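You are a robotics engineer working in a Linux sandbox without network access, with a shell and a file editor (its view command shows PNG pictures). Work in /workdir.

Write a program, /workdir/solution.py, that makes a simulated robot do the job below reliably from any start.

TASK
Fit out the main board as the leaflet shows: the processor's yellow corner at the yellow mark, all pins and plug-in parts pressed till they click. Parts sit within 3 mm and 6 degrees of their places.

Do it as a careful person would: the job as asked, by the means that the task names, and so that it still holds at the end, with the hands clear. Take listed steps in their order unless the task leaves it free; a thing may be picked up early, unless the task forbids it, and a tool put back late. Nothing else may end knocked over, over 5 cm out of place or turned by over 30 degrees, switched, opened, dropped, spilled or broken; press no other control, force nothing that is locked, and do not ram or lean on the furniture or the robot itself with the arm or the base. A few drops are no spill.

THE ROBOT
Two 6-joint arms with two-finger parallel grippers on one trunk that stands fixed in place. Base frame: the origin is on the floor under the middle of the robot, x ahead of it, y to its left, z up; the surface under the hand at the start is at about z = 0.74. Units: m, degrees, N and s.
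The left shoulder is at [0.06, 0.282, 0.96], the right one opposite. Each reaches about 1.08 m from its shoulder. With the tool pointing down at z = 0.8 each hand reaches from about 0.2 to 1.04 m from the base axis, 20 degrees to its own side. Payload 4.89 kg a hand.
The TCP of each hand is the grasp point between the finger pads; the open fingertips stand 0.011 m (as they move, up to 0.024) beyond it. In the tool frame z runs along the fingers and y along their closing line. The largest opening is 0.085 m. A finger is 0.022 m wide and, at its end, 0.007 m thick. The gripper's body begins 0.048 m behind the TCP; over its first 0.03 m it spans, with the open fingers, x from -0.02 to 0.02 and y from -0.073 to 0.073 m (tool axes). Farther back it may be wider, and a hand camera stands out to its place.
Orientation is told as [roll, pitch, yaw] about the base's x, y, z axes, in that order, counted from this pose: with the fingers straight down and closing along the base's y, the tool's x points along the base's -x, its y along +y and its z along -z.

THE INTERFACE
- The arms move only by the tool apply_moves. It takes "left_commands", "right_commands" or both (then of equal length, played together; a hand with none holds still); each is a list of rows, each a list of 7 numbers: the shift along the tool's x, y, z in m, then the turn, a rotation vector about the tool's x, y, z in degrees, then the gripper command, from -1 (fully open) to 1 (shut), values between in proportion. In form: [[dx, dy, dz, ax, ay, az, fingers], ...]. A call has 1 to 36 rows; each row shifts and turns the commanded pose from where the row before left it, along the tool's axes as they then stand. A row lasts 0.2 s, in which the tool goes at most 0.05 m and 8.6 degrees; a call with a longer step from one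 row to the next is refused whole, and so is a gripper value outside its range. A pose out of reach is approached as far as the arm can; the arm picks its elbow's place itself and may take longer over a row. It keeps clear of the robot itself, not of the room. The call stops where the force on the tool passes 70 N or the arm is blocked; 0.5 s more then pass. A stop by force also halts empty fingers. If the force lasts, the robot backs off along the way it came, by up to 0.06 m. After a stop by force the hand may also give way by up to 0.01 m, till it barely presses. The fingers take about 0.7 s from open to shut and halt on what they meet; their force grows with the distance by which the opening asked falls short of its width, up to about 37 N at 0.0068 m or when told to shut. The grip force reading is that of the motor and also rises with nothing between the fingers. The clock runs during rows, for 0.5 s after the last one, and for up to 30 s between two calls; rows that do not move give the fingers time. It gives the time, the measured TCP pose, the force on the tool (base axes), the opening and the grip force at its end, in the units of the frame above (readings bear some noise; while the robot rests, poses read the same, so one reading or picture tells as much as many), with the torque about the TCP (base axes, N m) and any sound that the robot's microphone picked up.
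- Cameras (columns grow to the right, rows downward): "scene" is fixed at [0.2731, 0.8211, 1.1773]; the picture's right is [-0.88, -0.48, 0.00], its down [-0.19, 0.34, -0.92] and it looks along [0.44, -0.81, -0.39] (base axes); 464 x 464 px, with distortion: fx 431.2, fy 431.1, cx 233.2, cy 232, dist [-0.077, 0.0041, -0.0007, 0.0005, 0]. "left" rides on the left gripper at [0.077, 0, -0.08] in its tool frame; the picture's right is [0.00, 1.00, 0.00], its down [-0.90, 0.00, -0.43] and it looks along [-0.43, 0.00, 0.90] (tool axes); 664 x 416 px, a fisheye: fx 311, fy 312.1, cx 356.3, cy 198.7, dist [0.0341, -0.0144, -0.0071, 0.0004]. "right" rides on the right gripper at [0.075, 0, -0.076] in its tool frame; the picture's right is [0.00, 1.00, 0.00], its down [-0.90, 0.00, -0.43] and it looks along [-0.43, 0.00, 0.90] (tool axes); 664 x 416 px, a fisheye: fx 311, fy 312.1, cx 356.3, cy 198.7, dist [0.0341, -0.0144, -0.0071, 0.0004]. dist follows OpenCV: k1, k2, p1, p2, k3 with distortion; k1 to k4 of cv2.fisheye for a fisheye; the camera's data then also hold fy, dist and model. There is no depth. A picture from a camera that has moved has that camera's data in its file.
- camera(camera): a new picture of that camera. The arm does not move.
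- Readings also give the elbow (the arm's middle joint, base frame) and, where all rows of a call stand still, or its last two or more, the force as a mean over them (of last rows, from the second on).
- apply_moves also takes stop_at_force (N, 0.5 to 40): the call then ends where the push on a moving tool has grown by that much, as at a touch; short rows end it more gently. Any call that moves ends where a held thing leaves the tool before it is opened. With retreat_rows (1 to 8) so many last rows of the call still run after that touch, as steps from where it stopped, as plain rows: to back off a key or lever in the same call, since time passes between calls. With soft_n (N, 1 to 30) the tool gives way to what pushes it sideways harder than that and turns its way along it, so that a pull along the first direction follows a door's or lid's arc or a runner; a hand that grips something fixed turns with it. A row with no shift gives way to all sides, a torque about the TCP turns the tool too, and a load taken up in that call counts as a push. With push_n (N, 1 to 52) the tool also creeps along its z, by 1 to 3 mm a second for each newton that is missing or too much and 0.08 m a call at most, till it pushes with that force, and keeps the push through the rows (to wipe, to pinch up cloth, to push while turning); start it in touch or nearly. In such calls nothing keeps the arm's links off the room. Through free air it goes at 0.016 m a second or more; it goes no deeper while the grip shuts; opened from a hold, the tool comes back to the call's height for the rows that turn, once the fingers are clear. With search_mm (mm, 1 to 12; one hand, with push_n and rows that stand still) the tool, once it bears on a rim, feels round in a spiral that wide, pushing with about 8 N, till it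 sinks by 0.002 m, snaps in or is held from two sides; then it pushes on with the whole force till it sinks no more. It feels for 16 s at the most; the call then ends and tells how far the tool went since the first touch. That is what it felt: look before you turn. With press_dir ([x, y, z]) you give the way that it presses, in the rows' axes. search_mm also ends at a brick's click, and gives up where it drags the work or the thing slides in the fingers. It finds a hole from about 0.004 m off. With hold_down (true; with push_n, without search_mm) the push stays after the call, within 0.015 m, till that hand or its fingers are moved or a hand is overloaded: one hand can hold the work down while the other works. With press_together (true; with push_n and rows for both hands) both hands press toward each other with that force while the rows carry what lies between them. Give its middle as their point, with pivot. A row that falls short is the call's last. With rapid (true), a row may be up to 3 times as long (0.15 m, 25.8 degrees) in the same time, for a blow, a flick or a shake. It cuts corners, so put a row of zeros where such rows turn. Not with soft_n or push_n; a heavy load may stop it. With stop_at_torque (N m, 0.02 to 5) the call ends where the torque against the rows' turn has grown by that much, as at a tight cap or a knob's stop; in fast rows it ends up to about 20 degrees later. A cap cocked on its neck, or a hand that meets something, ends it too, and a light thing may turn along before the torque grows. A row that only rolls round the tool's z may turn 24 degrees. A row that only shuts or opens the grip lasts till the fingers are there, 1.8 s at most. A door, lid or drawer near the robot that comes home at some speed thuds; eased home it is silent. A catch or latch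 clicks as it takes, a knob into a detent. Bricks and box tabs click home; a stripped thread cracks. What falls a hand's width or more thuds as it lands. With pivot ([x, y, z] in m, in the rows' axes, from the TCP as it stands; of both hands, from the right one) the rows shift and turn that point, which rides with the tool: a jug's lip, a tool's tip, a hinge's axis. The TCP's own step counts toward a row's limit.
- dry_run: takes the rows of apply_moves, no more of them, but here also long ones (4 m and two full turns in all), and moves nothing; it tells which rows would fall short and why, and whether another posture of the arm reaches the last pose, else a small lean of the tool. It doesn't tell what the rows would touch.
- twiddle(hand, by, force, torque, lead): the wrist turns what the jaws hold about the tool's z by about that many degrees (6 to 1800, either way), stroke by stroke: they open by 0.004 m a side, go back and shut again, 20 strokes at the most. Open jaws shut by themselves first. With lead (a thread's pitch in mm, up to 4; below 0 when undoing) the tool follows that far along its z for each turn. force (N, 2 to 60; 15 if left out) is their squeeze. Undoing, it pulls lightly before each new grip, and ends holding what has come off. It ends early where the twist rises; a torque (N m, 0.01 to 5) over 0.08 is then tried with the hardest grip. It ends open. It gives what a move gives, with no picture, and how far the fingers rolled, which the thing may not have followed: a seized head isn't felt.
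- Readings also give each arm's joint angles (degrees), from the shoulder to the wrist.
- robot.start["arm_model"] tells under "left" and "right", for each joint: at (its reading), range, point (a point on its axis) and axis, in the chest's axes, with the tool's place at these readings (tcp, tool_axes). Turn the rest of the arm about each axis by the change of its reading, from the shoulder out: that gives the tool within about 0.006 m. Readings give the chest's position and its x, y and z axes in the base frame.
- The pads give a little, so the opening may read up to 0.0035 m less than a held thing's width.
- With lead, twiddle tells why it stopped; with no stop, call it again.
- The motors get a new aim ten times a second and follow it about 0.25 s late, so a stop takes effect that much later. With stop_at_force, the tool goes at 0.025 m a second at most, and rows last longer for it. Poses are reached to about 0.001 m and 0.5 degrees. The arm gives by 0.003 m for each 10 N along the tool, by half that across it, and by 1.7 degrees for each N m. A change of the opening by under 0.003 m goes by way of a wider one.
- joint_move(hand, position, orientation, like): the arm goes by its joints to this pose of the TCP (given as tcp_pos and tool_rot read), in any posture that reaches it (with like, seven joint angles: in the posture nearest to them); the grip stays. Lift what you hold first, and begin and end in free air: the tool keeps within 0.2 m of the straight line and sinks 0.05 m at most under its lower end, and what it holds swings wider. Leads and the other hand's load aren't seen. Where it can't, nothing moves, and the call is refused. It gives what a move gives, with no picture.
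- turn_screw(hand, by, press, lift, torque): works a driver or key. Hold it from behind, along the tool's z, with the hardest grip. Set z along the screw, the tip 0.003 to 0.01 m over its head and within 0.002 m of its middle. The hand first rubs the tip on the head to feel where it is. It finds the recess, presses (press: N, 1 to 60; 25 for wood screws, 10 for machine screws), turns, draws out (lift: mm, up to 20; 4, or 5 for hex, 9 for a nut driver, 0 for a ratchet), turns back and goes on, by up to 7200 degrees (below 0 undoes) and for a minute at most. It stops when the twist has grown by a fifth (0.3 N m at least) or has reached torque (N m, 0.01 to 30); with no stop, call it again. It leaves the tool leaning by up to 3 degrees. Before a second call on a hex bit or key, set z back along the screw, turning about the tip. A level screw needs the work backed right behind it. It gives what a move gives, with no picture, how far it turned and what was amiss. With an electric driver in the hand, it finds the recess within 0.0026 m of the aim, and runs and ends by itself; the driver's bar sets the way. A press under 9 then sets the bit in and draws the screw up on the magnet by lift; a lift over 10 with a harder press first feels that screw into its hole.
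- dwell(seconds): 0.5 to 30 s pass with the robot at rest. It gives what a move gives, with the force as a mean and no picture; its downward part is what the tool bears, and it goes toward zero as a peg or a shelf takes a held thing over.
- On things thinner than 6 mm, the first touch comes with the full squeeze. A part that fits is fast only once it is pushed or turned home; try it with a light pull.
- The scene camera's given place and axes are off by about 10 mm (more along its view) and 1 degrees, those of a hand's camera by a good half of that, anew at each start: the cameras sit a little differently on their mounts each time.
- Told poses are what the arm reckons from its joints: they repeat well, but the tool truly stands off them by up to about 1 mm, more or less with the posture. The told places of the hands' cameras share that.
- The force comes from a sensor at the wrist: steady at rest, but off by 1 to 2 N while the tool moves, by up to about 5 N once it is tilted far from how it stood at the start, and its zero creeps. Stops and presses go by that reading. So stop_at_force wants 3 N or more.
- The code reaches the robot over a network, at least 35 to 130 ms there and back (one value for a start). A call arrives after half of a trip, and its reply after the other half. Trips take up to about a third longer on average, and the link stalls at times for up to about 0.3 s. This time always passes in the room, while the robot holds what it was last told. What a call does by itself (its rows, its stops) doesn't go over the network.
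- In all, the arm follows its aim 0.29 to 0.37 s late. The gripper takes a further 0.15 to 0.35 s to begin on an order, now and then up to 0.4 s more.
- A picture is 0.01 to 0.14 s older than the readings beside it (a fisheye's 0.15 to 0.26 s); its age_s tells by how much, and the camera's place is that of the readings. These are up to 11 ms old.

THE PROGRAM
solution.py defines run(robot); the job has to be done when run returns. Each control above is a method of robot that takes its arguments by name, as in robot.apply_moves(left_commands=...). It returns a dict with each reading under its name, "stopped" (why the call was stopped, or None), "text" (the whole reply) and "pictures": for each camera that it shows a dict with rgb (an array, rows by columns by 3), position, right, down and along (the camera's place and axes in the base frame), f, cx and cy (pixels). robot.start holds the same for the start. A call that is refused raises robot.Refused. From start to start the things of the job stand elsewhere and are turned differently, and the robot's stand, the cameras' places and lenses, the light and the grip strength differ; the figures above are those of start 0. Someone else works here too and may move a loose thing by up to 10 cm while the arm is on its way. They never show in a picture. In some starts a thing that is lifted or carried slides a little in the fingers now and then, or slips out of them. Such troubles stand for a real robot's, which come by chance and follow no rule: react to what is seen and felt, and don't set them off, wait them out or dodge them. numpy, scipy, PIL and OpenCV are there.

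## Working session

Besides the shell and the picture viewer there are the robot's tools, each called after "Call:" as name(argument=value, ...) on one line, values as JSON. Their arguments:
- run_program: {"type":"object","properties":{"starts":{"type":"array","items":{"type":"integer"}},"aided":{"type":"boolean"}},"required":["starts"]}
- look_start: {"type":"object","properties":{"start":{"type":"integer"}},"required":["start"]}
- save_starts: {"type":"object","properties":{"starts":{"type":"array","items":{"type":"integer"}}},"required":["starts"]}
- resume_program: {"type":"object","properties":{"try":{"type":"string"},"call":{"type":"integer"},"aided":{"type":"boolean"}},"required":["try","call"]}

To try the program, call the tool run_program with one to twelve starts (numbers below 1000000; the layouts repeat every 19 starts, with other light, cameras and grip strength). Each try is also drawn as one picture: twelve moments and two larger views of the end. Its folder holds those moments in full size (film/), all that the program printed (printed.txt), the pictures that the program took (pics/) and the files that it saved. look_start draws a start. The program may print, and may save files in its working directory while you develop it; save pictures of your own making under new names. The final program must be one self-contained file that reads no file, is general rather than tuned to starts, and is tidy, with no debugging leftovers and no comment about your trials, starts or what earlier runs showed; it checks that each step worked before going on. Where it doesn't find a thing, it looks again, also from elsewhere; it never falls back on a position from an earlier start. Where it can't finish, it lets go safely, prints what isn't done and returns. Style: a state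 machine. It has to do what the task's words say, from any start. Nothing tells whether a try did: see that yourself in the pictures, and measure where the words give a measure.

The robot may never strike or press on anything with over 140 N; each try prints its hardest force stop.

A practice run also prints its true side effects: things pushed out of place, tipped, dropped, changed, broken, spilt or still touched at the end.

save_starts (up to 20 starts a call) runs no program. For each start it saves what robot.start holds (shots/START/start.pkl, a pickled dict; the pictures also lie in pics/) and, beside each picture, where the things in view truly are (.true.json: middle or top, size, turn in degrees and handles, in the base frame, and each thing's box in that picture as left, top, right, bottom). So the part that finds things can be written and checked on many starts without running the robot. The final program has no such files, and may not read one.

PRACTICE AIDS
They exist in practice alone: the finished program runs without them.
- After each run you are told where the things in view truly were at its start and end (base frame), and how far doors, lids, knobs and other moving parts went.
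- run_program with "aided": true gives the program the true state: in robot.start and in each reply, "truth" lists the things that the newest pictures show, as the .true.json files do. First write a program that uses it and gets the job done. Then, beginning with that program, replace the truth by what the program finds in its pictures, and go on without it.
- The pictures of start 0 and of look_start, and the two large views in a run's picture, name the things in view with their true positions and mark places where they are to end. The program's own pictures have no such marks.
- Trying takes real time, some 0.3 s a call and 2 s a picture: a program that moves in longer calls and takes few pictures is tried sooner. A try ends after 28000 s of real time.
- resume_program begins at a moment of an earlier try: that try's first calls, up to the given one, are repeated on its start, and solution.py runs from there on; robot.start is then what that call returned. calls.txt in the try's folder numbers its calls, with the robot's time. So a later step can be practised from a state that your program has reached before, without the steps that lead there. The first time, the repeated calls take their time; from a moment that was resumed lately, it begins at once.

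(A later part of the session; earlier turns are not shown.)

```bash
cd /workdir; wc -l src/*.py exp/*.py dev/*.py; cat src/a_geometry.py src/b_things.py
```

```text
   311 src/a_geometry.py
   307 src/b_things.py
   252 src/c_vision.py
   322 src/d_finding.py
   217 src/e_arms.py
   356 src/f_plans.py
   294 src/g_bench.py
   449 src/h_job.py
    91 exp/log.py
    21 exp/noise.py
    74 exp/phys.py
    77 exp/phys2.py
    45 exp/show.py
     7 exp/subset.py
    26 exp/survey.py
    83 dev/ba.py
    55 dev/base.py
     7 dev/build.py
    30 dev/detect.py
     6 dev/edit.py
     8 dev/ev.py
    37 dev/fitparts.py
    11 dev/io_.py
   195 dev/lib.py
    57 dev/mock.py
   117 dev/old_arms.py
    23 dev/ortho.py
    30 dev/plans.py
    13 dev/sb.py
     7 dev/truth.py
  3528 total
"""Fits out the main board as the leaflet shows.

Lengths are in metres, except in the descriptions of shapes, which are in millimetres.
A pose is a 4 x 4 matrix.
"""
import copy
import enum
import functools
import itertools
import re

import cv2
import numpy as np
from scipy.spatial.transform import Rotation

MM = 0.001
TABLE_Z = 0.74
X, Y, Z = np.eye(3)
RANDOM = np.random.default_rng(0)


# ---------------------------------------------------------------- poses

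def unit(v):
    v = np.asarray(v, float)
    return v / (np.linalg.norm(v, axis=-1, keepdims=True) + 1e-12)


def dot(a, b):
    return np.sum(a * b, -1)


def pose(place=(0, 0, 0), axes=np.eye(3)):
    T = np.zeros(np.broadcast_shapes(np.shape(place)[:-1], axes.shape[:-2]) + (4, 4))
    T[..., :3, :3], T[..., :3, 3], T[..., 3, 3] = axes, place, 1
    return T


def shift(x=0.0, y=0.0, z=0.0):
    """A pure shift, given in millimetres."""
    return pose(np.array([x, y, z]) * MM)


def turn(axis, degrees):
    return pose(axes=Rotation.from_rotvec(np.multiply.outer(np.radians(degrees), unit(axis))).as_matrix())


def frame(place, z, y):
    """The pose with this z axis whose y axis is as near to y as can be."""
    x, z = np.broadcast_arrays(unit(np.cross(y, z)), unit(z))
    return pose(place, np.stack([x, np.cross(z, x), z], -1))


def inverse(T):
    back = T[..., :3, :3].swapaxes(-1, -2)
    return pose(-(back @ T[..., :3, 3:])[..., 0], back)


def apply(T, points):
    return np.asarray(points) @ T[:3, :3].T + T[:3, 3]


def carried(poses, points):
    """The points as each of several poses places them."""
    return points @ poses[..., :3, :3].swapaxes(-1, -2) + poses[..., None, :3, 3]


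def twisted(T, twist, centre):
    """T shifted by twist[:3] and turned by the rotation vector twist[3:] about centre."""
    R = Rotation.from_rotvec(twist[3:]).as_matrix()
    return pose(R @ (T[:3, 3] - centre) + centre + twist[:3], R @ T[:3, :3])


def rotation_vector(R):
    return Rotation.from_matrix(R[:3, :3]).as_rotvec()


def angle_between(A, B):
    return np.degrees(np.arccos(np.clip((np.sum(A[..., :3, :3] * B[..., :3, :3], (-1, -2)) - 1) / 2, -1, 1)))


def distance_between(A, B):
    return np.linalg.norm(A[..., :3, 3] - B[..., :3, 3], axis=-1)


def blend(A, B, share):
    twist = np.r_[B[:3, 3] - A[:3, 3], rotation_vector(B @ inverse(A))]
    return twisted(A, twist * share, A[:3, 3])


def lifted(T, height):
    return pose(np.multiply.outer(height, Z)) @ T


def backed(tool, length):
    """The tool drawn back along its fingers."""
    return tool @ pose(np.multiply.outer(length, -Z))


def thinned(points, step):
    """One point for each cube of this size."""
    return points[np.unique(np.round(points / step), axis=0, return_index=True)[1]]


def heading(v):
    return np.degrees(np.arctan2(v[1], v[0]))


DOWN = turn(Y, 180)


# ---------------------------------------------------------------- shapes

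PRISM_AXES = {"z": np.eye(3), "x": np.eye(3)[:, [1, 2, 0]], "y": np.eye(3)[:, [0, 2, 1]]}
MOST_SIDES = 12


class Solid:
    """A convex prism: an outline in the two other coordinates, drawn out along one axis."""

    def __init__(self, outline, span, colour, axis="z", radius=0.0, sharp=True):
        outline = np.asarray(outline, float) * MM
        following = np.roll(outline, -1, 0)
        if np.sum(outline[:, 0] * following[:, 1] - outline[:, 1] * following[:, 0]) < 0:
            outline = outline[::-1]
        self.outline, self.span = outline, np.sort(np.array(span, float)) * MM
        self.colour, self.radius, self.sharp = colour, radius * MM, sharp
        self.place = pose(axes=PRISM_AXES[axis])

    def moved(self, T):
        other = copy.copy(self)
        other.place = T @ self.place
        return other

    def sides(self):
        start = self.outline
        run = np.roll(start, -1, 0) - start
        return start, run, unit(np.column_stack([run[:, 1], -run[:, 0], np.zeros(len(run))]))

    def corners(self):
        return apply(self.place, np.vstack([np.column_stack([self.outline, np.full(len(self.outline), z)])
                                            for z in self.span]))

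    def planes(self):
        """Rows (normal, offset): a point is inside where normal . point <= offset for all."""
        start, _, out = self.sides()
        normals = np.vstack([Z, -Z, out]) @ self.place[:3, :3].T
        offsets = np.r_[self.span[1], -self.span[0], np.sum(out[:, :2] * start, 1)] + normals @ self.place[:3, 3]
        return np.column_stack([normals, offsets])[np.minimum(np.arange(MOST_SIDES + 2), len(offsets) - 1)]

    def rim(self, step):
        """Points round the outline, with the directions along it and out of it."""
        if self.radius:
            count = max(8, int(2 * np.pi * self.radius / step))
            a = np.arange(count) * 2 * np.pi / count
            out = np.column_stack([np.cos(a), np.sin(a), 0 * a])
            return np.r_[self.outline.mean(0), 0] + out * self.radius, np.cross(Z, out), out
        start, run, out = self.sides()
        counts = np.maximum(1, np.round(np.linalg.norm(run, axis=1) / step)).astype(int)
        side = np.repeat(np.arange(len(run)), counts)
        share = np.concatenate([(np.arange(n) + 0.5) / n for n in counts])
        points = np.column_stack([start[side] + run[side] * share[:, None], 0 * share])
        return points, np.cross(Z, out[side]), out[side]

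    def levels(self, step):
        count = int(round(np.ptp(self.span) / step))
        return self.span[0] + (np.arange(count) + 0.5) / max(count, 1) * np.ptp(self.span)

    def edges(self, step):
        """Rows (point, direction, normal of one face, normal of the other) along the sharp edges."""
        points, along, out = self.rim(step)
        rows = [np.stack([points + z * Z, along, out, 0 * out + cap], 1) for z, cap in zip(self.span, (-Z, Z))]
        if not self.radius:
            start, _, out = self.sides()
            corner = np.column_stack([start, np.zeros(len(start))])
            rows += [np.stack([corner + z * Z, 0 * out + Z, out, np.roll(out, 1, 0)], 1) for z in self.levels(step)]
        rows = np.concatenate(rows) @ self.place[:3, :3].T
        rows[:, 0] += self.place[:3, 3]
        return rows

    def contour(self, eye, step):
        """Points and directions along the two lines that bound a cylinder as seen from eye."""
        middle = self.outline.mean(0)
        towards = apply(inverse(self.place), eye)[:2] - middle
        spread = np.arccos(min(1.0, self.radius / (np.linalg.norm(towards) + 1e-9)))
        angles = np.arctan2(towards[1], towards[0]) + np.array([-spread, spread])
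        points = np.array([np.r_[middle + self.radius * np.array([np.cos(a), np.sin(a)]), z]
                           for a in angles for z in self.levels(step)]).reshape(-1, 3)
        return apply(self.place, points), np.tile(self.place[:3, 2], (len(points), 1))

    def skin(self, step):
        """Points spread over the surface, and their normals."""
        rim, _, out = self.rim(step)
        heights = self.levels(step)
        points, normals = [rim + z * Z for z in heights], [out] * len(heights)
        low, size = self.outline.min(0), np.ptp(self.outline, axis=0)
        counts = np.maximum(1, np.round(size / step)).astype(int)
        grid = low + (np.indices(counts).reshape(2, -1).T + 0.5) / counts * size
        start, _, side = self.sides()
        grid = grid[np.all(grid @ side[:, :2].T <= np.sum(side[:, :2] * start, 1), axis=1)]
        for z, cap in zip(self.span, (-Z, Z)):
            points.append(np.column_stack([grid, np.full(len(grid), z)]))
            normals.append(np.tile(cap, (len(grid), 1)))
        return apply(self.place, np.vstack(points)), np.vstack(normals) @ self.place[:3, :3].T


def block(x, y, z, colour, sharp=True):
    """A box from its three ranges; a single number stands for a width centred on zero."""
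    x, y, z = [(-r / 2, r / 2) if np.isscalar(r) else r for r in (x, y, z)]
    return Solid([(x[0], y[0]), (x[1], y[0]), (x[1], y[1]), (x[0], y[1])], z, colour, sharp=sharp)


def rod(centre, diameter, span, colour, axis="z", sharp=True):
    a = np.arange(MOST_SIDES) * 2 * np.pi / MOST_SIDES
    outline = np.array(centre) + np.column_stack([np.cos(a), np.sin(a)]) * diameter / 2
    return Solid(outline, span, colour, axis, diameter / 2, sharp)


def link(a, b, radius, span, colour, axis="z", sharp=False):
    """A flat bar with rounded ends about the points a and b."""
    angles = np.radians(heading(np.subtract(b, a)) + np.linspace(-90, 90, 5))
    arc = np.column_stack([np.cos(angles), np.sin(angles)]) * radius
    return Solid(np.vstack([b + arc, a - arc]), span, colour, axis, sharp=sharp)


def placed(solids, x=0.0, y=0.0, z=0.0, yaw=0.0):
    return [s.moved(shift(x, y, z) @ turn(Z, yaw)) for s in solids]


class Shape:
    """A union of convex solids that can be drawn, matched to pictures and kept clear of."""

    def __init__(self, solids, step=2.0):
        self.solids, self.step = solids, step * MM
        self.planes = np.array([s.planes() for s in solids])
        corners = [s.corners() for s in solids]
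        self.corners = np.vstack(corners)
        self.middles = np.array([c.mean(0) for c in corners])
        self.radii = np.array([np.linalg.norm(c - m, axis=1).max() for c, m in zip(corners, self.middles)])
        self.middle = (self.corners.min(0) + self.corners.max(0)) / 2
        self.radius = np.linalg.norm(self.corners - self.middle, axis=1).max()
        self.colours = np.array([COLOUR_INDEX[s.colour] for s in solids])

    def edges(self):
        rows = np.concatenate([s.edges(self.step) for s in self.solids if s.sharp] + [np.zeros((0, 4, 3))])
        return rows[self.clearance(rows[:, 0], MM) > -0.1 * MM]

    def skin(self):
        """Points on the outside in no order, with their normals and colours."""
        samples = [s.skin(self.step * 1.25) for s in self.solids]
        points, normals = [np.vstack(column) for column in zip(*samples)]
        owner = np.repeat(np.arange(len(samples)), [len(p) for p, _ in samples])
        for distance in (0.2, 2, 4):
            bare = self.clearance(points + normals * distance * MM, MM) > 0
            points, normals, owner = points[bare], normals[bare], owner[bare]
        order = np.random.default_rng(0).permutation(len(points))
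        return points[order], normals[order], self.colours[owner[order]]

    def tips(self):
        """The corners that stand out farthest."""
        directions = np.random.default_rng(0).normal(size=(3, 200))
        return self.corners[np.unique((self.corners @ directions).argmax(0))]

    def cloud(self):
        """Points that fence the shape in."""
        points = np.vstack([self.skin[0]] + [s.edges(self.step * 1.25)[:, 0] for s in self.solids])
        return np.vstack([self.corners, thinned(points, self.step)])

    def balls(self):
        """The centres and radii of balls that cover the shape."""
        step = 18 * MM
        centres = self.middle + np.unique(np.round((self.cloud - self.middle) / step), axis=0) * step
        return centres, np.full(len(centres), 0.8 * step)

    def clearance(self, points, reach=0.02):
        """How far each point is outside, up to reach; below zero it is inside."""
        result = np.full(len(points), reach)
        for planes, middle, radius in zip(self.planes, self.middles, self.radii):
            near = np.nonzero(np.sum((points - middle) ** 2, 1) < (radius + reach) ** 2)[0]
            if len(near):
                result[near] = np.minimum(result[near], (points[near] @ planes[:, :3].T - planes[:, 3]).max(1))
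        return result

    def cast(self, eye, rays):
        """For each ray from eye: how far it goes, the solid that it hits (or -1) and the normal there."""
        to_middle = self.middles - eye
        ahead = rays @ to_middle.T
        ray, solid = np.nonzero(np.sum(to_middle ** 2, 1) - np.maximum(ahead, 0) ** 2 < self.radii ** 2)
        gap = (self.planes[..., 3] - self.planes[..., :3] @ eye)[solid]
        rate = np.einsum("pfk,pk->pf", self.planes[solid, :, :3], rays[ray])
        crossing = gap / np.where(np.abs(rate) < 1e-9, 1e-9, rate)
        entering = np.where(rate <= -1e-9, crossing, -np.inf)
        enter, leave = entering.max(1), np.where(rate > -1e-9, crossing, np.inf).min(1)
        hits = np.nonzero((enter < leave) & (enter > 0))[0]
        hits = hits[np.argsort(-enter[hits])]
        depth, owner, normal = np.full(len(rays), np.inf), np.full(len(rays), -1), np.zeros((len(rays), 3))
        depth[ray[hits]], owner[ray[hits]] = enter[hits], solid[hits]
        normal[ray[hits]] = self.planes[solid[hits], entering[hits].argmax(1), :3]
        return depth, owner, normal

    def outline_from(self, eye):
        """Points and directions along all edges that face eye."""
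        point, along, one, other = self.edges.transpose(1, 0, 2)
        facing = (np.sum((eye - point) * one, 1) > 0) | (np.sum((eye - point) * other, 1) > 0)
        rows = [(point[facing], along[facing])] + [s.contour(eye, self.step) for s in self.solids if s.radius and s.sharp]
        return [np.vstack(column) for column in zip(*rows)]


# ---------------------------------------------------------------- what the things look like

PALETTE = {
    "black": (39, 37, 35), "dark": (15, 15, 15), "white": (168, 165, 152), "silver": (135, 130, 124),
    "grey": (84, 84, 84), "frame": (48, 49, 48), "green": (41, 75, 50), "blue": (51, 68, 113),
    "gold": (130, 95, 30), "yellow": (155, 128, 36), "red": (135, 45, 42), "orange": (135, 75, 32),
    "teal": (47, 98, 94), "purple": (86, 57, 109), "pad": (108, 108, 106), "rubber": (33, 33, 32),
    "slate": (62, 61, 58), "brass": (70, 48, 18), "pink": (150, 80, 100), "lime": (75, 110, 45), "sky": (55, 95, 130), "any": (110, 110, 110),
    "table": (170, 168, 150), "blue mat": (63, 82, 105), "green mat": (60, 81, 66), "grey mat": (118, 123, 116),
}
# How much brighter and how much darker a surface may look, as natural logarithms.
SHADING = {"silver": (0.3, 0.6), "gold": (0.35, 0.6), "slate": (0.4, 0.3), "brass": (0.4, 0.35), "black": (0.35, 0.5), "white": (0.2, 0.35), "grey": (0.15, 0.4),
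           "table": (0.12, 0.35), "blue mat": (0.15, 0.4), "green mat": (0.12, 0.4), "grey mat": (0.15, 0.4)}
< truncated lines 359-405 >
...2), (0, top), colour),
            block((length / 2 - wall, length / 2), width - 2 * wall, (0, top), colour)]
    return half + placed(half, yaw=180)


SOCKETS = {
    "buzzer": (15.2, 9.1, 8.2, "white", (10, 4.5)), "switch": (18.2, 10.5, 8.2, "red", (13, 6)),
    "coin cell": (24.8, 8, 10.3, "black", (20, 3)), "boot stick": (13.8, 7.5, 7.6, "silver", (9, 3)),
    "disk module": (19.3, 7.5, 7.1, "orange", (14, 2.5)), "security module": (21.2, 7.5, 7.1, "teal", (15, 2.5)),
    "memory card": (138.4, 6.6, 6, "blue", (133, 2)), "sound card": (6.7, 85.2, 9.3, "white", (2, 81)),
    "network card": (6.3, 26, 8.8, "black", (2, 21)),
}

# The leaflet's steps in their order: the part and where its foot ends up on the board.
STEPS = [
    ("processor", (35, 20, 5)), ("cooler", (35, 20, 9.7)),
    ("push pin", (-2.5, -17.5, 0.7)), ("push pin", (72.5, 57.5, 0.7)),
    ("push pin", (72.5, -17.5, 0.7)), ("push pin", (-2.5, 57.5, 0.7)),
    ("narrow heat sink", (100, 22, 1.7)), ("square heat sink", (-57, -17, 1.7)),
    ("switch", (-61, -52, 0.8)), ("buzzer", (-27, 58, 1.0)), ("coin cell", (-99, -20, 0.6)),
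    ("disk module", (-97, -79, 0.7)), ("boot stick", (-99, -47, 0.7)), ("security module", (-59, -79, 0.7)),
    ("memory card", (35, -50, 0.9)), ("memory card", (35, -74, 0.9)),
    ("sound card", (-102, 38, 0.7)), ("network card", (-64, 66, 0.7)),
]


def board_shape():
    """The bare board; z counts from the top of its sheet."""
    solids = [block(244, 206, (-19.6, -13), "frame", False), block((-112, 110), 184, (-13, -1.6), "frame", False),
              block((-115.5, 113.5), 191, (-1.6, 0), "green")]
    solids += [rod((x, y), 5.3, (0, 2), "silver") for x in (-111, 109) for y in (-91, 91)]
    capacitors = [(11 + 9.5 * i, 68) for i in range(6)] + [(81, 2 + 9 * i) for i in range(5)] \
        + [(-26, 10 + 10 * i) for i in range(3)]
    for centre in capacitors:
        solids += [rod(centre, 6, (0, 7.2), "black", sharp=False), rod(centre, 5.4, (7.2, 7.2 + PAINT), "silver")]
    for x, top, colour in (((-31, -15), 16, "silver"), ((-7, 24), 13, "blue"), ((33, 49), 16, "silver"),
                           ((57, 75), 18, "silver"), ((83, 97), 14, "purple")):
        solids += [block(x, (79, 97), (0, top), colour)]
    solids += placed([block(52, 9, (0, 8), "white")], 37, -89.7)
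    solids += placed([block(44.5, 44.5, (0, 5), "white"), block(32, 32, (5, 5 + PAINT), "gold")], 35, 20)
    corner = [block((12, 22.2), (19.8, 22.2), (5, 8), "white"), block((19.8, 22.2), (12, 19.8), (5, 8), "white"),
              rod((37.5, 37.5), 12.2, (0, 9.5), "black"), rod((37.5, 37.5), 4.8, (9.5, 9.5 + PAINT), "dark"),
              block((59.6, 62.4), 6, (0, 15), "black").moved(turn(Z, 45))]
    for yaw in (0, 90, 180, 270):
        solids += placed(corner, 35, 20, yaw=yaw)
    solids += placed(fence(18.8, 55, 4.6, "black") + [block(16, 52, (0, 1.5), "black", False)], 100, 22)
    solids += placed(fence(33, 33, 4.6, "black") + [block(30, 30, (0, 1.5), "black", False)], -57, -17)
    for name, (x, y, _) in STEPS:
        if name in SOCKETS:
            solids += placed(socket(name), x, y)
    return Shape(solids, 3.0)


def tray_shape(holders, extras):
    """A tray with its holders; z counts from the top of its plate."""
    solids = [s for name, (x, y, _), yaw in holders if name in SOCKETS for s in placed(socket(name, "grey"), x, y, yaw=yaw)]
    return Shape([block(150, 240, (-4, 0), "grey")] + solids + extras, 3.0)


def room_shape():
    """The bench with its mats and the other people's work; the origin is the middle of the blue mat."""
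    solids = [block((-470, 450), 2400, (-30, 0), "table", False), block(334, 640, (0, 0.2), "blue mat"),
              block(334, (335, 900), (0, 0.2), "green mat"), block(334, (-1000, -335), (0, 0.2), "grey mat"),
              block((-116, 16), (515, 625), (0, 25), "any", False), block((-146, 124), (-452, -368), (0, 14), "any", False),
              block((-132, 116), (-452, -384), (14, 40), "any", False),
              block((-100, 135), (-900, -485), (0, 75), "any", False)]
    key_caps = [(x, y) for x in (-122, -72, -22) for y in (372, 422, 472)] + [(43, 382), (43, 402), (34, 468), (52, 470)]
    solids += [rod(centre, 27, (0, 13), "any", sharp=False) for centre in key_caps]
    solids += [Solid([(170, 0), (330, 0), (330, 275)], span, "any", "y", sharp=False) for span in ((340, 700), (-800, -400))]
    return Shape(solids, 12.0)


def leaflet_shape():
    """The leaflet on its stand; the origin is the middle of its foot."""
    sheet = [block((0, 3), 420, (0, 297), "white"), block((-PAINT, 0), 390, (18, 285), "any", False)]
    return Shape([s.moved(turn(Y, 30)) for s in sheet], 8.0)


# Where the parts are kept on each tray: the part, the place of its foot and its turn.
HOLDERS = [
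    [("switch", (-50, -97, 1.5), 0), ("buzzer", (0, -97, 1.5), 0), ("coin cell", (50, -97, 1.5), 0),
     ("disk module", (-50, -52, 1.5), 0), ("security module", (0, -52, 1.5), 0), ("boot stick", (50, -52, 1.5), 0),
     ("network card", (9, 49, 1.5), -90), ("sound card", (-7, 100, 1.5), -90)],
    [("memory card", (-0.5, -94.5, 1.5), 0), ("memory card", (-0.5, -59.5, 1.5), 0), ("processor", (-52.3, 67.5, 13), 90)]
    + [("push pin", (x, -17.5, 1), 0) for x in (-57, -19, 19, 57)],
]
TRAYS = [
    tray_shape(HOLDERS[0], placed(fence(55, 18.8, 4.6, "grey"), -30, -5) + placed(fence(33, 33, 4.6, "grey"), 40, -5)),
    tray_shape(HOLDERS[1], placed([block(22, 22, (0, 13), "grey", False)], -52.3, 67.5)
               + [s for x in (-57, -19, 19, 57) for s in (rod((x, -17.5), 13.5, (0, 12), "grey"),
                                                          rod((x, -17.5), 4.8, (12, 12 + PAINT), "dark"))]),
]
BOARD, ROOM, LEAFLET = board_shape(), room_shape(), leaflet_shape()
MATS = Shape(ROOM.solids[1:4], 8.0)
BOARD_Z = TABLE_Z + 19.6 * MM


def bevelled(length, width, span, bevel, colour):
    """A box with its edges taken off, as two crossed prisms."""
    def octagon(x, y):
        half = np.array([(x, bevel - y), (x, y - bevel), (x - bevel, y), (bevel - x, y)])
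        return np.vstack([half, -half])

    return [Solid(octagon(length / 2, width / 2), (span[0] + bevel, span[1] - bevel), colour),
            Solid(octagon(width / 2, np.ptp(span) / 2) + (0, np.mean(span)), (bevel - length / 2, length / 2 - bevel), colour, "x")]


def finned(length, width, top, counts, colour, shade):
    """A block of square fins: they stand in each other's shade, and only their tops are bright."""
    xs, ys = [np.linspace(1.2 - size / 2, size / 2 - 1.2, n) for size, n in zip((length, width), counts)]
    cap = block(2.4, 2.4, (top, top + PAINT), colour)
    return [block(length, width, (0, top), shade)] + [cap.moved(shift(x, y)) for x in xs for y in ys]


def processor_shape():
    sheet = [(-18.75, -14), (-14, -18.75), (18.75, -18.75), (18.75, 18.75), (-18.75, 18.75)]
    return Shape([Solid(sheet, (0, 1.5), "green"), block(30.6, 30.6, (1.5, 4.7), "silver"),
                  Solid([(-15.3, -15.3), (-7, -15.3), (-15.3, -7)], (4.7, 4.7 + PAINT), "yellow")])


def cooler_shape():
    leg = [block((30, 49), 8, (0, 4), "silver"), rod((53.03, 0), 12, (0, 4), "silver"),
           rod((53.03, 0), 5.5, (4, 4 + PAINT), "dark")]
    return Shape(finned(50, 50, 34, (10, 10), "silver", "slate") + [s for k in range(4) for s in placed(leg, yaw=45 + 90 * k)])


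def pin_shape():
    return Shape([rod((0, 0), 2.6, (0, 1.8), "white", sharp=False), rod((0, 0), 4.2, (1.8, 12.8), "white"),
                  rod((0, 0), 8.8, (12.8, 26.6), "white"), rod((0, 0), 12.6, (26.6, 42), "black")], 1.5)


def module_shape(colour, width, height, tab, notch, label):
    return Shape([*bevelled(width, 6.4, (7, height), 0.6, colour), block((-tab / 2, notch - 1), 2.4, (0, 7), colour),
                  block((notch + 1, tab / 2), 2.4, (0, 7), colour),
                  block(width - 4, (-3.2 - PAINT, -3.2), label, "white")], 1.5)


def memory_shape():
    solids = [block(133, 1.3, (5.3, 31), "green"), block((-66.5, -13), 1.3, (0, 5.3), "green"),
              block((-11, 66.5), 1.3, (0, 5.3), "green")]
    solids += [block(x, 1.3 + 2 * PAINT, (0.9, 4.3), "gold") for x in ((-66, -15), (-10, 66))]
    solids += [block(11.3, 3.5, (12.6, 26.2), "black").moved(shift(15.8 * (k - 3.5))) for k in range(8)]
    return Shape(solids + [block((-58.1, -17.7), (-1.75 - PAINT, -1.75), (13.2, 25.5), "white")], 3.0)


def card_shape(colour, first, last, tab, notch, shoulder, jacks):
    solids = [block(1.6, (first, last), (shoulder, 56), colour), block(1.6, (-tab / 2, notch - 1), (0, shoulder), colour),
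              block(1.6, (notch + 1, tab / 2), (0, shoulder), colour),
              block((-2, 16), (last + 0.1, last + 0.9), (11.5, 64), "silver")]
    solids += [block(1.6 + 2 * PAINT, y, (0.7, 3.8), "gold") for y in ((1 - tab / 2, notch - 2), (notch + 2, tab / 2 - 1))]
    chips = [((11.7, 25.5), (29.7, 43.5)), ((31.4, 36.9), (34, 43)), ((31, 39.4), (21.3, 26.3))]
    solids += [block((0.8, 2.3), np.add(y, first), z, "black") for y, z in chips]
    solids += [rod((first + 8.2 + 8 * k, 17.3), 4.4, (0.8, 6.4), "silver", "x") for k in range(3)]
    return Shape(solids + [block((0.8, top), (last - depth, last), z, shade) for top, depth, z, shade in jacks], 3.0)


class Kind:
    """A sort of thing.

    turns: how many turns about its z axis look and fit the same.
    rests: the axes that often, then those that seldom point up when it lies about; capitals are negative axes.
    entry: how many mm its foot sinks into its place on the board.
    push: the force in N that surely makes it click, or 0 where it is only laid down.
    slips: the moves after which it still looks much the same.
    pivot: the middle of its one striking piece, if the rest may point any way unnoticed.
    closings: the lines along which the fingers may squeeze it.
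    inside: how many mm above its seat its foot is past all rims, if that is not just under the entry.
    button: the width in mm of a button on top, which is not to be pressed.
    """

    def __init__(self, name, shape, turns=1, rests="z", entry=0.0, push=20.0, slips=(), pivot=None, closings=(X, Y, Z),
                 inside=None, button=0.0):
        self.name, self.shape, self.entry, self.push, self.button = name, shape, entry * MM, push, button * MM
        self.flat, self.slips, self.pivot, self.closings = rests == "z", slips, pivot, closings
        self.inside = (inside or entry - 1.8) * MM
        self.card = name.endswith("card")
        self.allowance = max(self.entry - 4 * MM, 0) if push else 5.5 * MM
        self.twins = turn(Z, np.arange(turns) * 360 / turns)
        ups = {"x": turn(Y, -90), "X": turn(Y, 90), "y": turn(X, 90), "Y": turn(X, -90), "z": np.eye(4), "Z": turn(X, 180)}
        self.rests = [np.array([ups[letter] for letter in group]) for group in rests.split()]

    def skin(self):
        """The surface that can come into view: points, normals and colours."""
        points, normals, colours = [column[:4000] for column in self.shape.skin]
        if self.flat:
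            rays = points + normals * MM - 10 * Z
            bare = self.shape.cast(10 * Z, unit(rays))[0] > np.linalg.norm(rays, axis=1)
            points, normals, colours = points[bare], normals[bare], colours[bare]
        return points.astype(np.float32), normals.astype(np.float32), colours

    def bulk(self):
        """The shape without its small details."""
        return Shape([s for s, radius in zip(self.shape.solids, self.shape.radii) if radius > 2 * MM], self.shape.step / MM)

    def odd(self, poses):
        """Whether each pose is one that the thing seldom rests in."""
        ups = (self.rests[0][:, None] @ self.twins)[..., 2, :3].reshape(-1, 3)
        return (poses[..., 2, :3] @ ups.T).max(-1) < 0.85

    def turn_between(self, A, poses):
        """By how many degrees each pose is turned from A or from the nearest of its twins."""
        traces = np.einsum("tij,...ij->...t", (A @ self.twins)[:, :3, :3], poses[..., :3, :3]).max(-1)
        return np.degrees(np.arccos(np.clip((traces - 1) / 2, -1, 1)))


def fin_slips(pitch, height):
    """The shifts and tilts that bring the tops of the fins onto their neighbours."""
    ways = (X, -X, Y, -Y)
    return [turn(way, np.degrees(pitch / height)) for way in ways] + [shift(*way * pitch) for way in ways]


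HALF_TURN = [turn(Z, 180)]
SOUND_JACKS = [(13, 16, (15 + 12.3 * k, 26 + 12.3 * k), shade) for k, shade in enumerate(("pink", "lime", "sky"))]
PARTS = {kind.name: kind for kind in [
    Kind("sound card", card_shape("red", -41, 57, 80, 24, 9, SOUND_JACKS), 1, "zxX yZ", 8.6),
    Kind("network card", card_shape("blue", -45, 29, 20, 4.5, 9, [(13, 16, (16, 34.3), "silver")]), 1, "zxX YZ", 8.1),
    Kind("memory card", memory_shape(), 1, "z yY", 5.1, slips=HALF_TURN),
    Kind("processor", processor_shape(), 1, "z Z", 3, 0, turn(Z, [90, 180, 270]), closings=(X, Y), inside=6.5),
    Kind("boot stick", Shape([block(9, 2.6, (0, 7), "silver"), *bevelled(16, 8, (7, 40), 1.6, "yellow")], 1.5),
         2, "zy xZ", 6.9),
    Kind("disk module", module_shape("purple", 24, 40, 14, 3, (25.5, 35)), 1, "zyY xX", 6.4, slips=HALF_TURN),
    Kind("security module", module_shape("teal", 20, 28, 16, -3, (14.5, 24)), 1, "zyY xX", 6.4, slips=HALF_TURN),
    Kind("narrow heat sink", Shape(finned(14, 50, 22, (3, 10), "gold", "brass")), 2, "z xZ", 2.9, slips=fin_slips(5.5, 22)),
    Kind("square heat sink", Shape(finned(28, 28, 20, (6, 6), "gold", "brass")), 4, "z xZ", 2.9, slips=fin_slips(5.1, 20),
         closings=(X, Z)),
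    Kind("switch", Shape([block(12.9, 5.2, (0, 8), "black"), *bevelled(19.6, 13.8, (8, 21.6), 0.6, "red"),
                          rod((0, 0), 9, (21.6, 23.5), "silver")], 1.5), 2, "zxy Z", 7.4, closings=(X, Y), button=9),
    Kind("cooler", cooler_shape(), 4, "z Zx", 5.3, 0, fin_slips(5.3, 34), closings=(X,)),
    Kind("push pin", pin_shape(), 12, "zx Z", 13, 30, pivot=34.3 * Z, closings=(X, Z), inside=6.2),
    Kind("coin cell", Shape([rod((0, 10), 20, (-1.6, 1.6), "silver", "y")], 1.5), 2, "zy", 9.7),
    Kind("buzzer", Shape([block(10, 4, (0, 8), "black"), rod((0, 0), 13.6, (8, 21.3), "black"),
                          rod((0, 0), 3, (21.3, 21.3 + PAINT), "silver")], 1.5), 2, "zxy Z", 7.2,
         slips=turn(Z, [20, -20, 45, 90, -45]), closings=turn(Z, np.arange(0, 180, 30))[:, :3, 0]),
]}


def stocked(carrier, load):
    """The board or a tray as it looks with a list of (shape, pose) on it."""
    return Kind("carrier", Shape(carrier.solids + [s.moved(T) for shape, T in load for s in shape.solids], 3.0), slips=HALF_TURN)


# The parts that tell the two trays apart at first sight.
TRAY_MARKS = [[(PARTS[name].shape, shift(*place) @ turn(Z, yaw)) for name, place, yaw in holders]
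              for holders in (HOLDERS[0][2:6], HOLDERS[1][:3])]
```

```bash
cd /workdir; sed -n 1,55p src/b_things.py; cat src/c_vision.py
```

```text
# ---------------------------------------------------------------- what the things look like

PALETTE = {
    "black": (39, 37, 35), "dark": (15, 15, 15), "white": (168, 165, 152), "silver": (135, 130, 124),
    "grey": (84, 84, 84), "frame": (48, 49, 48), "green": (41, 75, 50), "blue": (51, 68, 113),
    "gold": (130, 95, 30), "yellow": (155, 128, 36), "red": (135, 45, 42), "orange": (135, 75, 32),
    "teal": (47, 98, 94), "purple": (86, 57, 109), "pad": (108, 108, 106), "rubber": (33, 33, 32),
    "slate": (62, 61, 58), "brass": (70, 48, 18), "pink": (150, 80, 100), "lime": (75, 110, 45), "sky": (55, 95, 130), "any": (110, 110, 110),
    "table": (170, 168, 150), "blue mat": (63, 82, 105), "green mat": (60, 81, 66), "grey mat": (118, 123, 116),
}
# How much brighter and how much darker a surface may look, as natural logarithms.
SHADING = {"silver": (0.3, 0.6), "gold": (0.35, 0.6), "slate": (0.4, 0.3), "brass": (0.4, 0.35), "black": (0.35, 0.5), "white": (0.2, 0.35), "grey": (0.15, 0.4),
           "table": (0.12, 0.35), "blue mat": (0.15, 0.4), "green mat": (0.12, 0.4), "grey mat": (0.15, 0.4)}
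COLOURS = np.array(list(PALETTE.values()), float)
COLOUR_INDEX = {name: index for index, name in enumerate(PALETTE)}
PAINT = 0.05


def finger_reach(opening):
    """How far the fingertips stand beyond the TCP."""
    return (np.sqrt(57.5 ** 2 - (opening / MM / 2 - 5.7) ** 2) - 33.0) * MM


@functools.lru_cache(maxsize=64)
def hand_shape(opening):
    """The gripper with its camera and wrist, in the tool frame."""
    half, tip = opening / MM / 2, finger_reach(opening) / MM
    root, knuckle = np.array([13.2, -77.5]), np.array([half + 7.5, tip - 44.5])
    swing = np.radians(heading(knuckle - root) - 49.94 - 6.7)
    crank = np.array([30.6, -83.5])
    crank_end, heel = crank + 31.7 * np.array([np.cos(swing), np.sin(swing)]), knuckle + (18, -6.5)

    def pad(near, far, colour):
        outline = [(-11, tip - 37.4), (11, tip - 37.4), (11, tip - 3.9), (9.9, tip - 1.2), (7.2, tip - 0.1),
                   (-7.2, tip - 0.1), (-9.9, tip - 1.2), (-11, tip - 3.9)]
        return Solid(outline, (half + near, half + far), colour, "y")

    finger = [pad(-0.1, 1.2, "rubber"), pad(1.2, 6.3, "pad"),
              block(15, (half + 6.3, half + 13.8), (tip - 45, tip - 6.3), "black", False),
              link(root, knuckle, 6.5, (-17.7, 17.7), "black", "x"),
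              link(root, root + (knuckle - root) * 0.58, 6.8, (-19.7, 19.7), "black", "x"),
              link(crank_end, heel, 6.5, (-13.7, 13.7), "black", "x"),
              link(knuckle, heel, 6.5, (-7.5, 7.5), "black", "x"),
              link(crank, crank_end, 8.5, (-7, 7), "black", "x")]
    palm = [(-19, -48), (19, -48), (43, -80), (38, -102), (-38, -102), (-43, -80)]
    body = [Solid(palm, (-14.7, 14.7), "black", "x", sharp=False),
            rod((0, 0), 80, (-290, -101), "black", sharp=False),
            block((-57, -29), 42, (-122, -82), "black", False)]
    camera = [block(28, 28, (-27, -1), "black", False).moved(shift(77, 0, -81) @ turn(Y, -25.5)),
              link((35, -128), (85, -100), 7, (-7, 7), "black", "y")]
    return Shape(finger + placed(finger, yaw=180) + body + camera)




# ---------------------------------------------------------------- pictures

OPPONENT = np.array([[0.2, 0.2, 0.2], [0.8, -0.8, 0.0], [0.4, 0.4, -0.8]], np.float32)


class Lens:
    """A hand's fisheye camera: its intrinsics and its pose in the tool frame."""

    def __init__(self, picture, tool):
        self.focus = np.array([picture["f"], picture["fy"]])
        self.centre = np.array([picture["cx"], picture["cy"]])
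        self.bend = [float(k) for k in picture["dist"]]
        self.size = np.array(picture["rgb"].shape[1::-1])
        self.told = inverse(tool) @ frame(picture["position"], picture["along"], picture["down"])
        self.mount = self.told.copy()

    def pixels(self, points):
        radius = np.hypot(points[..., 0], points[..., 1]) + 1e-12
        angle = np.arctan2(radius, points[..., 2])
        scale = angle * self.stretch(angle) / radius
        return np.stack([points[..., k] * scale * float(self.focus[k]) + float(self.centre[k]) for k in (0, 1)], -1)

    def stretch(self, angle):
        square = np.minimum(angle, 1.4) ** 2
        return 1 + square * (self.bend[0] + square * (self.bend[1] + square * (self.bend[2] + square * self.bend[3])))

    def rays(self, pixels):
        flat = (pixels - self.centre) / self.focus
        bent = angle = np.hypot(flat[..., 0], flat[..., 1]) + 1e-12
        for _ in range(5):
            angle = bent / self.stretch(angle)
        return np.concatenate([flat * (np.sin(angle) / bent)[..., None], np.cos(angle)[..., None]], -1)

    def shows(self, pixels, margin=3):
        return np.all((pixels > margin) & (pixels < self.size - 1 - margin), -1) \
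            & (np.linalg.norm((pixels - self.centre) / self.focus, axis=-1) < 1.06)


def sample(image, pixels):
    rows = pixels.reshape(-1, 2).astype(np.float32)
    padded = np.resize(rows, (-(-max(len(rows), 1) // 1024), 1024, 2))
    values = cv2.remap(image, padded, None, cv2.INTER_LINEAR, borderMode=cv2.BORDER_REPLICATE)
    return values.reshape((-1,) + image.shape[2:])[:len(rows)].reshape(pixels.shape[:-1] + image.shape[2:])


class View:
    """A picture with the pose and the opening of the hand that took it."""

    def __init__(self, rgb, lens, tool, opening, others=()):
        self.rgb, self.lens, self.tool, self.opening, self.others = rgb, lens, tool, opening, list(others)

    @property
    def place(self):
        return self.tool @ self.lens.mount

    @property
    def eye(self):
        return self.place[:3, 3]

    @property
    def hands(self):
        """The grippers and their loads, as a list of (shape, pose)."""
        return [(hand_shape(self.opening), self.tool)] + self.others

    def pixels(self, points):
        return self.lens.pixels(apply(inverse(self.place), points))

    def rays(self, pixels):
        return self.lens.rays(pixels) @ self.place[:3, :3].T

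    def opponent(self):
        smooth = cv2.GaussianBlur(self.rgb.astype(np.float32), (0, 0), 0.6)
        return cv2.transform(smooth, OPPONENT)


def trace(scene, eye, rays):
    """What the rays meet in a list of (shape, pose): depth, index in the list (or -1), colour and normal."""
    depth, which = np.full(len(rays), np.inf), np.full(len(rays), -1)
    colour, normal = np.full(len(rays), COLOUR_INDEX["any"]), np.zeros((len(rays), 3))
    for index, (shape, T) in enumerate(scene):
        to_middle = apply(T, shape.middle) - eye
        near = np.nonzero(to_middle @ to_middle - np.maximum(rays @ to_middle, 0) ** 2 < shape.radius ** 2)[0]
        if len(near):
            reach, owner, facing = shape.cast(apply(inverse(T), eye), rays[near] @ T[:3, :3])
            nearer = reach < depth[near]
            near = near[nearer]
            depth[near], which[near] = reach[nearer], index
            colour[near], normal[near] = shape.colours[owner[nearer]], facing[nearer] @ T[:3, :3].T
    return depth, which, colour, normal


class Edges:
    """The visible edges of a shape in one view, each point with the steps in colour found across it."""

    def __init__(self, view, shape, T, around, reach):
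        eye = view.eye
        points, along = shape.outline_from(apply(inverse(T), eye))
        points, along = apply(T, points), along @ T[:3, :3].T
        pixels = view.pixels(points)
        run = view.pixels(points + along * 1e-4) - pixels
        distance = np.linalg.norm(points - eye, axis=1)
        extent = np.linalg.norm(run, axis=1) * 1e4
        keep = view.lens.shows(pixels) & (extent * distance > 0.3 * view.lens.focus[0])
        points, pixels, distance, extent = points[keep], pixels[keep], distance[keep], extent[keep]
        across = unit(run[keep])[:, ::-1] * (1, -1)

        offsets = np.array([-1.6, -0.45, 0.45, 1.6])[:, None, None]
        found = trace([(shape, T)] + around, eye, view.rays(pixels + offsets * across).reshape(-1, 3))
        depth, which, colour, normal = [a.reshape((4, len(points)) + a.shape[1:]) for a in found]
        colour = COLOURS[colour]
        own = (which == 0) & (np.abs(depth - distance) < 0.02 * distance)
        hidden = np.any(depth < distance * 0.97, 0) | np.any((which > 0) & (depth < distance - 0.5 * MM), 0)
        contrast = (colour[2] - colour[1]) @ OPPONENT.T
        pale = np.minimum(colour[1], colour[2]).min(1) > 100
        strong = (np.linalg.norm(contrast, axis=1) > 28) & ~pale
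        crease = (np.sum(normal[1] * normal[2], 1) < 0.7) | ~(own[1] & own[2])
        plain = np.all(colour[0] == colour[1], 1) & np.all(colour[3] == colour[2], 1)
        keep = (own[1] | own[2]) & ~hidden & (strong | crease)
        inner = own[1] & own[2] & np.all(colour[1] == colour[2], 1)
        weight = np.where(inner, 0.3, 1.0) * np.where(plain, 1.0, 0.3) * np.minimum(1, extent * shape.step / 3)

        self.view = view
        self.points = apply(inverse(T), points[keep])
        self.pixels, self.across, self.weight = pixels[keep], across[keep], weight[keep]
        self.find_steps(unit(contrast[keep]), strong[keep], reach)

    def find_steps(self, contrast, strong, reach):
        offsets = np.arange(-reach - 1, reach + 1.01, 0.5)
        line = self.pixels[:, None] + offsets[:, None] * self.across[:, None]
        side = self.across[:, None, ::-1] * (1, -1)
        image = self.view.opponent()
        profile = (sample(image, line - side) + sample(image, line) + sample(image, line + side)) / 3
        slope = profile[:, 2:] - profile[:, :-2]
        size, signed = np.linalg.norm(slope, axis=2), np.einsum("nkc,nc->nk", slope, contrast)
        size = np.where(strong[:, None], np.where(signed > 0, np.sqrt(size * np.abs(signed)), 0), size)
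        before, here, after = size[:, :-2], size[:, 1:-1], size[:, 2:]
        peak = (here > before) & (here >= after)
        exact = offsets[2:-2] + 0.25 * (after - before) / np.maximum(2 * here - before - after, 1e-6)
        best = np.argsort(-here * peak, axis=1)[:, :4]
        height = np.take_along_axis(here * peak, best, 1)
        self.steps = np.clip(np.take_along_axis(exact, best, 1), -reach - 1, reach + 1)
        self.trust = height ** 2 / (height ** 2 + 4.0 ** 2 + (0.4 * height[:, :1]) ** 2)

    def pull(self, T, spread):
        """For the shape at T: its points, how each moves in the picture, its miss in pixels, and its match."""
        points = apply(T, self.points)
        nudged = self.view.pixels(points + np.vstack([np.zeros(3), np.eye(3) * 1e-5])[:, None])
        slope = np.sum((nudged[1:] - nudged[0]) * self.across, -1).T / 1e-5
        miss = self.steps - np.sum((nudged[0] - self.pixels) * self.across, 1)[:, None]
        match = self.trust * np.exp(-0.5 * (miss / spread) ** 2)
        return points, slope, np.sum(miss * match ** 2, 1) / (np.sum(match ** 2, 1) + 1e-12), match.max(1)

    def equations(self, T, spread, centre):
        """Normal equations for a twist of the shape about centre."""
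        points, slope, miss, match = self.pull(T, spread)
        rows = np.hstack([slope, np.cross(points - centre, slope)])
        weighted = rows * (self.weight * match / (match + 0.3) / spread ** 2)[:, None]
        return weighted.T @ rows, weighted.T @ miss

    def score(self, T):
        return np.array([np.sum(self.weight * self.pull(T, 0.9)[3]), np.sum(self.weight)])


def spreads(reach):
    return np.geomspace(max(reach / 2, 0.9), max(reach / 6, 0.6), 5)


class Fit:
    """A shape moved from a first guess till its edges lie on those in the views.

    slack holds how far the guess may be off, in mm along and in degrees about the three axes.
    The score is the share of the edges that were found where they should be.
    """

    def __init__(self, shape, guess, views, slack, around=(), reaches=(6, 3, 2), centre=None, axes=np.eye(3)):
        self.pose = guess
        self.centre = apply(guess, shape.middle) if centre is None else centre
        self.basis = np.kron(np.eye(2), axes) * np.r_[np.array(slack[:3]) * MM, np.radians(slack[3:])]
        moved = np.zeros(6)
        for reach in reaches:
            self.edges = [Edges(view, shape, self.pose, [*around, *(hand for hand in view.hands if hand[0] is not shape)],
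                                reach) for view in views]
            for spread in spreads(reach):
                matrix, vector = self.equations(spread, self.centre + self.basis[:3] @ moved)
                self.doubt = np.linalg.inv(self.basis.T @ matrix @ self.basis + np.eye(6))
                moved += self.doubt @ (self.basis.T @ vector - moved)
                self.pose = twisted(guess, self.basis @ moved, self.centre)
        self.matched, self.seen = sum(e.score(self.pose) for e in self.edges)
        self.score = self.matched / (self.seen + 5)

    def equations(self, spread, centre):
        terms = [e.equations(self.pose, spread, centre) for e in self.edges]
        return [0.3 * sum(column) for column in zip(*terms)]


def skew(v):
    return np.cross(np.eye(3), v)


def twist_between(A, B, centre):
    """The twist about centre that takes A to B."""
    step = B @ inverse(A)
    return np.r_[apply(step, centre) - centre, rotation_vector(step)]


def rough_mount(lens, views):
    """Sets the lens on its mount by the dark faces of the open fingers, which stand out in a blend of pictures."""
    mixed = copy.copy(views[0])
    mixed.rgb, mixed.others = np.sort([v.rgb for v in views], axis=0)[-3:].mean(0), []
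    light = cv2.GaussianBlur(np.log(mixed.rgb.mean(2) + 10).astype(np.float32), (0, 0), 1.5)
    half, tip = mixed.opening / MM / 2, finger_reach(mixed.opening) / MM
    pairs = [((-9, y, tip - z), (-13.5, y, tip - z)) for y in (-half, half) for z in range(6, 36, 4)] \
        + [((x, y, tip - 2), (x, y, tip + 2.5)) for y in (-half, half) for x in range(-6, 7, 2)] \
        + [((9, y, tip - z), (9, y * (1 + 4 / half), tip - z + 1.5)) for y in (-half, half) for z in range(6, 36, 6)]
    seen = apply(inverse(lens.told), np.array(pairs) * MM)
    offsets = np.mgrid[-15:15.1:1.0, -15:15.1:1.0, -32:32.1:2.0].reshape(3, -1).T * MM
    contrast = [np.minimum(np.diff(sample(light, lens.pixels(seen - some[:, None, None]))), 0.6).mean((1, 2))
                for some in np.array_split(offsets, 30)]
    lens.mount = lens.told @ pose(offsets[np.concatenate(contrast).argmax()])
    fingers = Fit(hand_shape(mixed.opening), mixed.tool, [mixed], (2, 2, 3, 0.3, 0.3, 0.3), reaches=(4, 3, 2),
                  centre=mixed.eye)
    lens.mount = inverse(fingers.pose) @ mixed.place
    return fingers.score


def fine_mount(lens, views, board):
    """Sets the lens on its mount so that the fingers and the board agree in all views; gives the board's pose."""
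    play = np.diag(np.r_[[0.3 * MM] * 3, np.radians([0.05] * 3)] ** 2)
    for reaches in ((8, 4, 2), (3, 2)):
        centre = board[:3, 3]
        known = np.r_[[10 * MM] * 3, np.radians([0.5] * 3), [0.3 * MM + 0.01] * 3, np.radians([0.05, 0.05, 5])] ** -2
        matrix, vector = np.diag(known), np.zeros(12)
        vector[:6] = known[:6] * twist_between(lens.mount, lens.told, np.zeros(3))
        vector[9:11] = known[9:11] * np.cross(board[:3, 2], Z)[:2]
        for view in views:
            R, tcp = view.tool[:3, :3], view.tool[:3, 3]
            sightings = [(Fit(hand_shape(view.opening), view.tool, [view], (1, 1, 1, 0.3, 0.3, 0.3), reaches=reaches[1:],
                              centre=tcp), view.tool, tcp, 0),
                         (Fit(BOARD, board, [view], (3, 3, 3, 0.6, 0.6, 1), reaches=reaches), board, centre, 1)]
            for found, expected, about, on_board in sightings:
                if found.score > 0.3:
                    H, g = found.equations(0.6, about)
                    g = g + H @ twist_between(expected, found.pose, about)
                    soften = np.linalg.inv(np.eye(6) + H @ play * (1 if on_board else 0.2))
                    J = np.hstack([-np.block([[R, -skew(about - tcp) @ R], [0 * R, R]]), on_board * np.eye(6)])
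                    matrix, vector = matrix + J.T @ soften @ H @ J, vector + J.T @ soften @ g
        change = np.linalg.solve(matrix, vector)
        lens.mount = twisted(lens.mount, change[:6], np.zeros(3))
        board = twisted(board, change[6:], centre)
    return board
```

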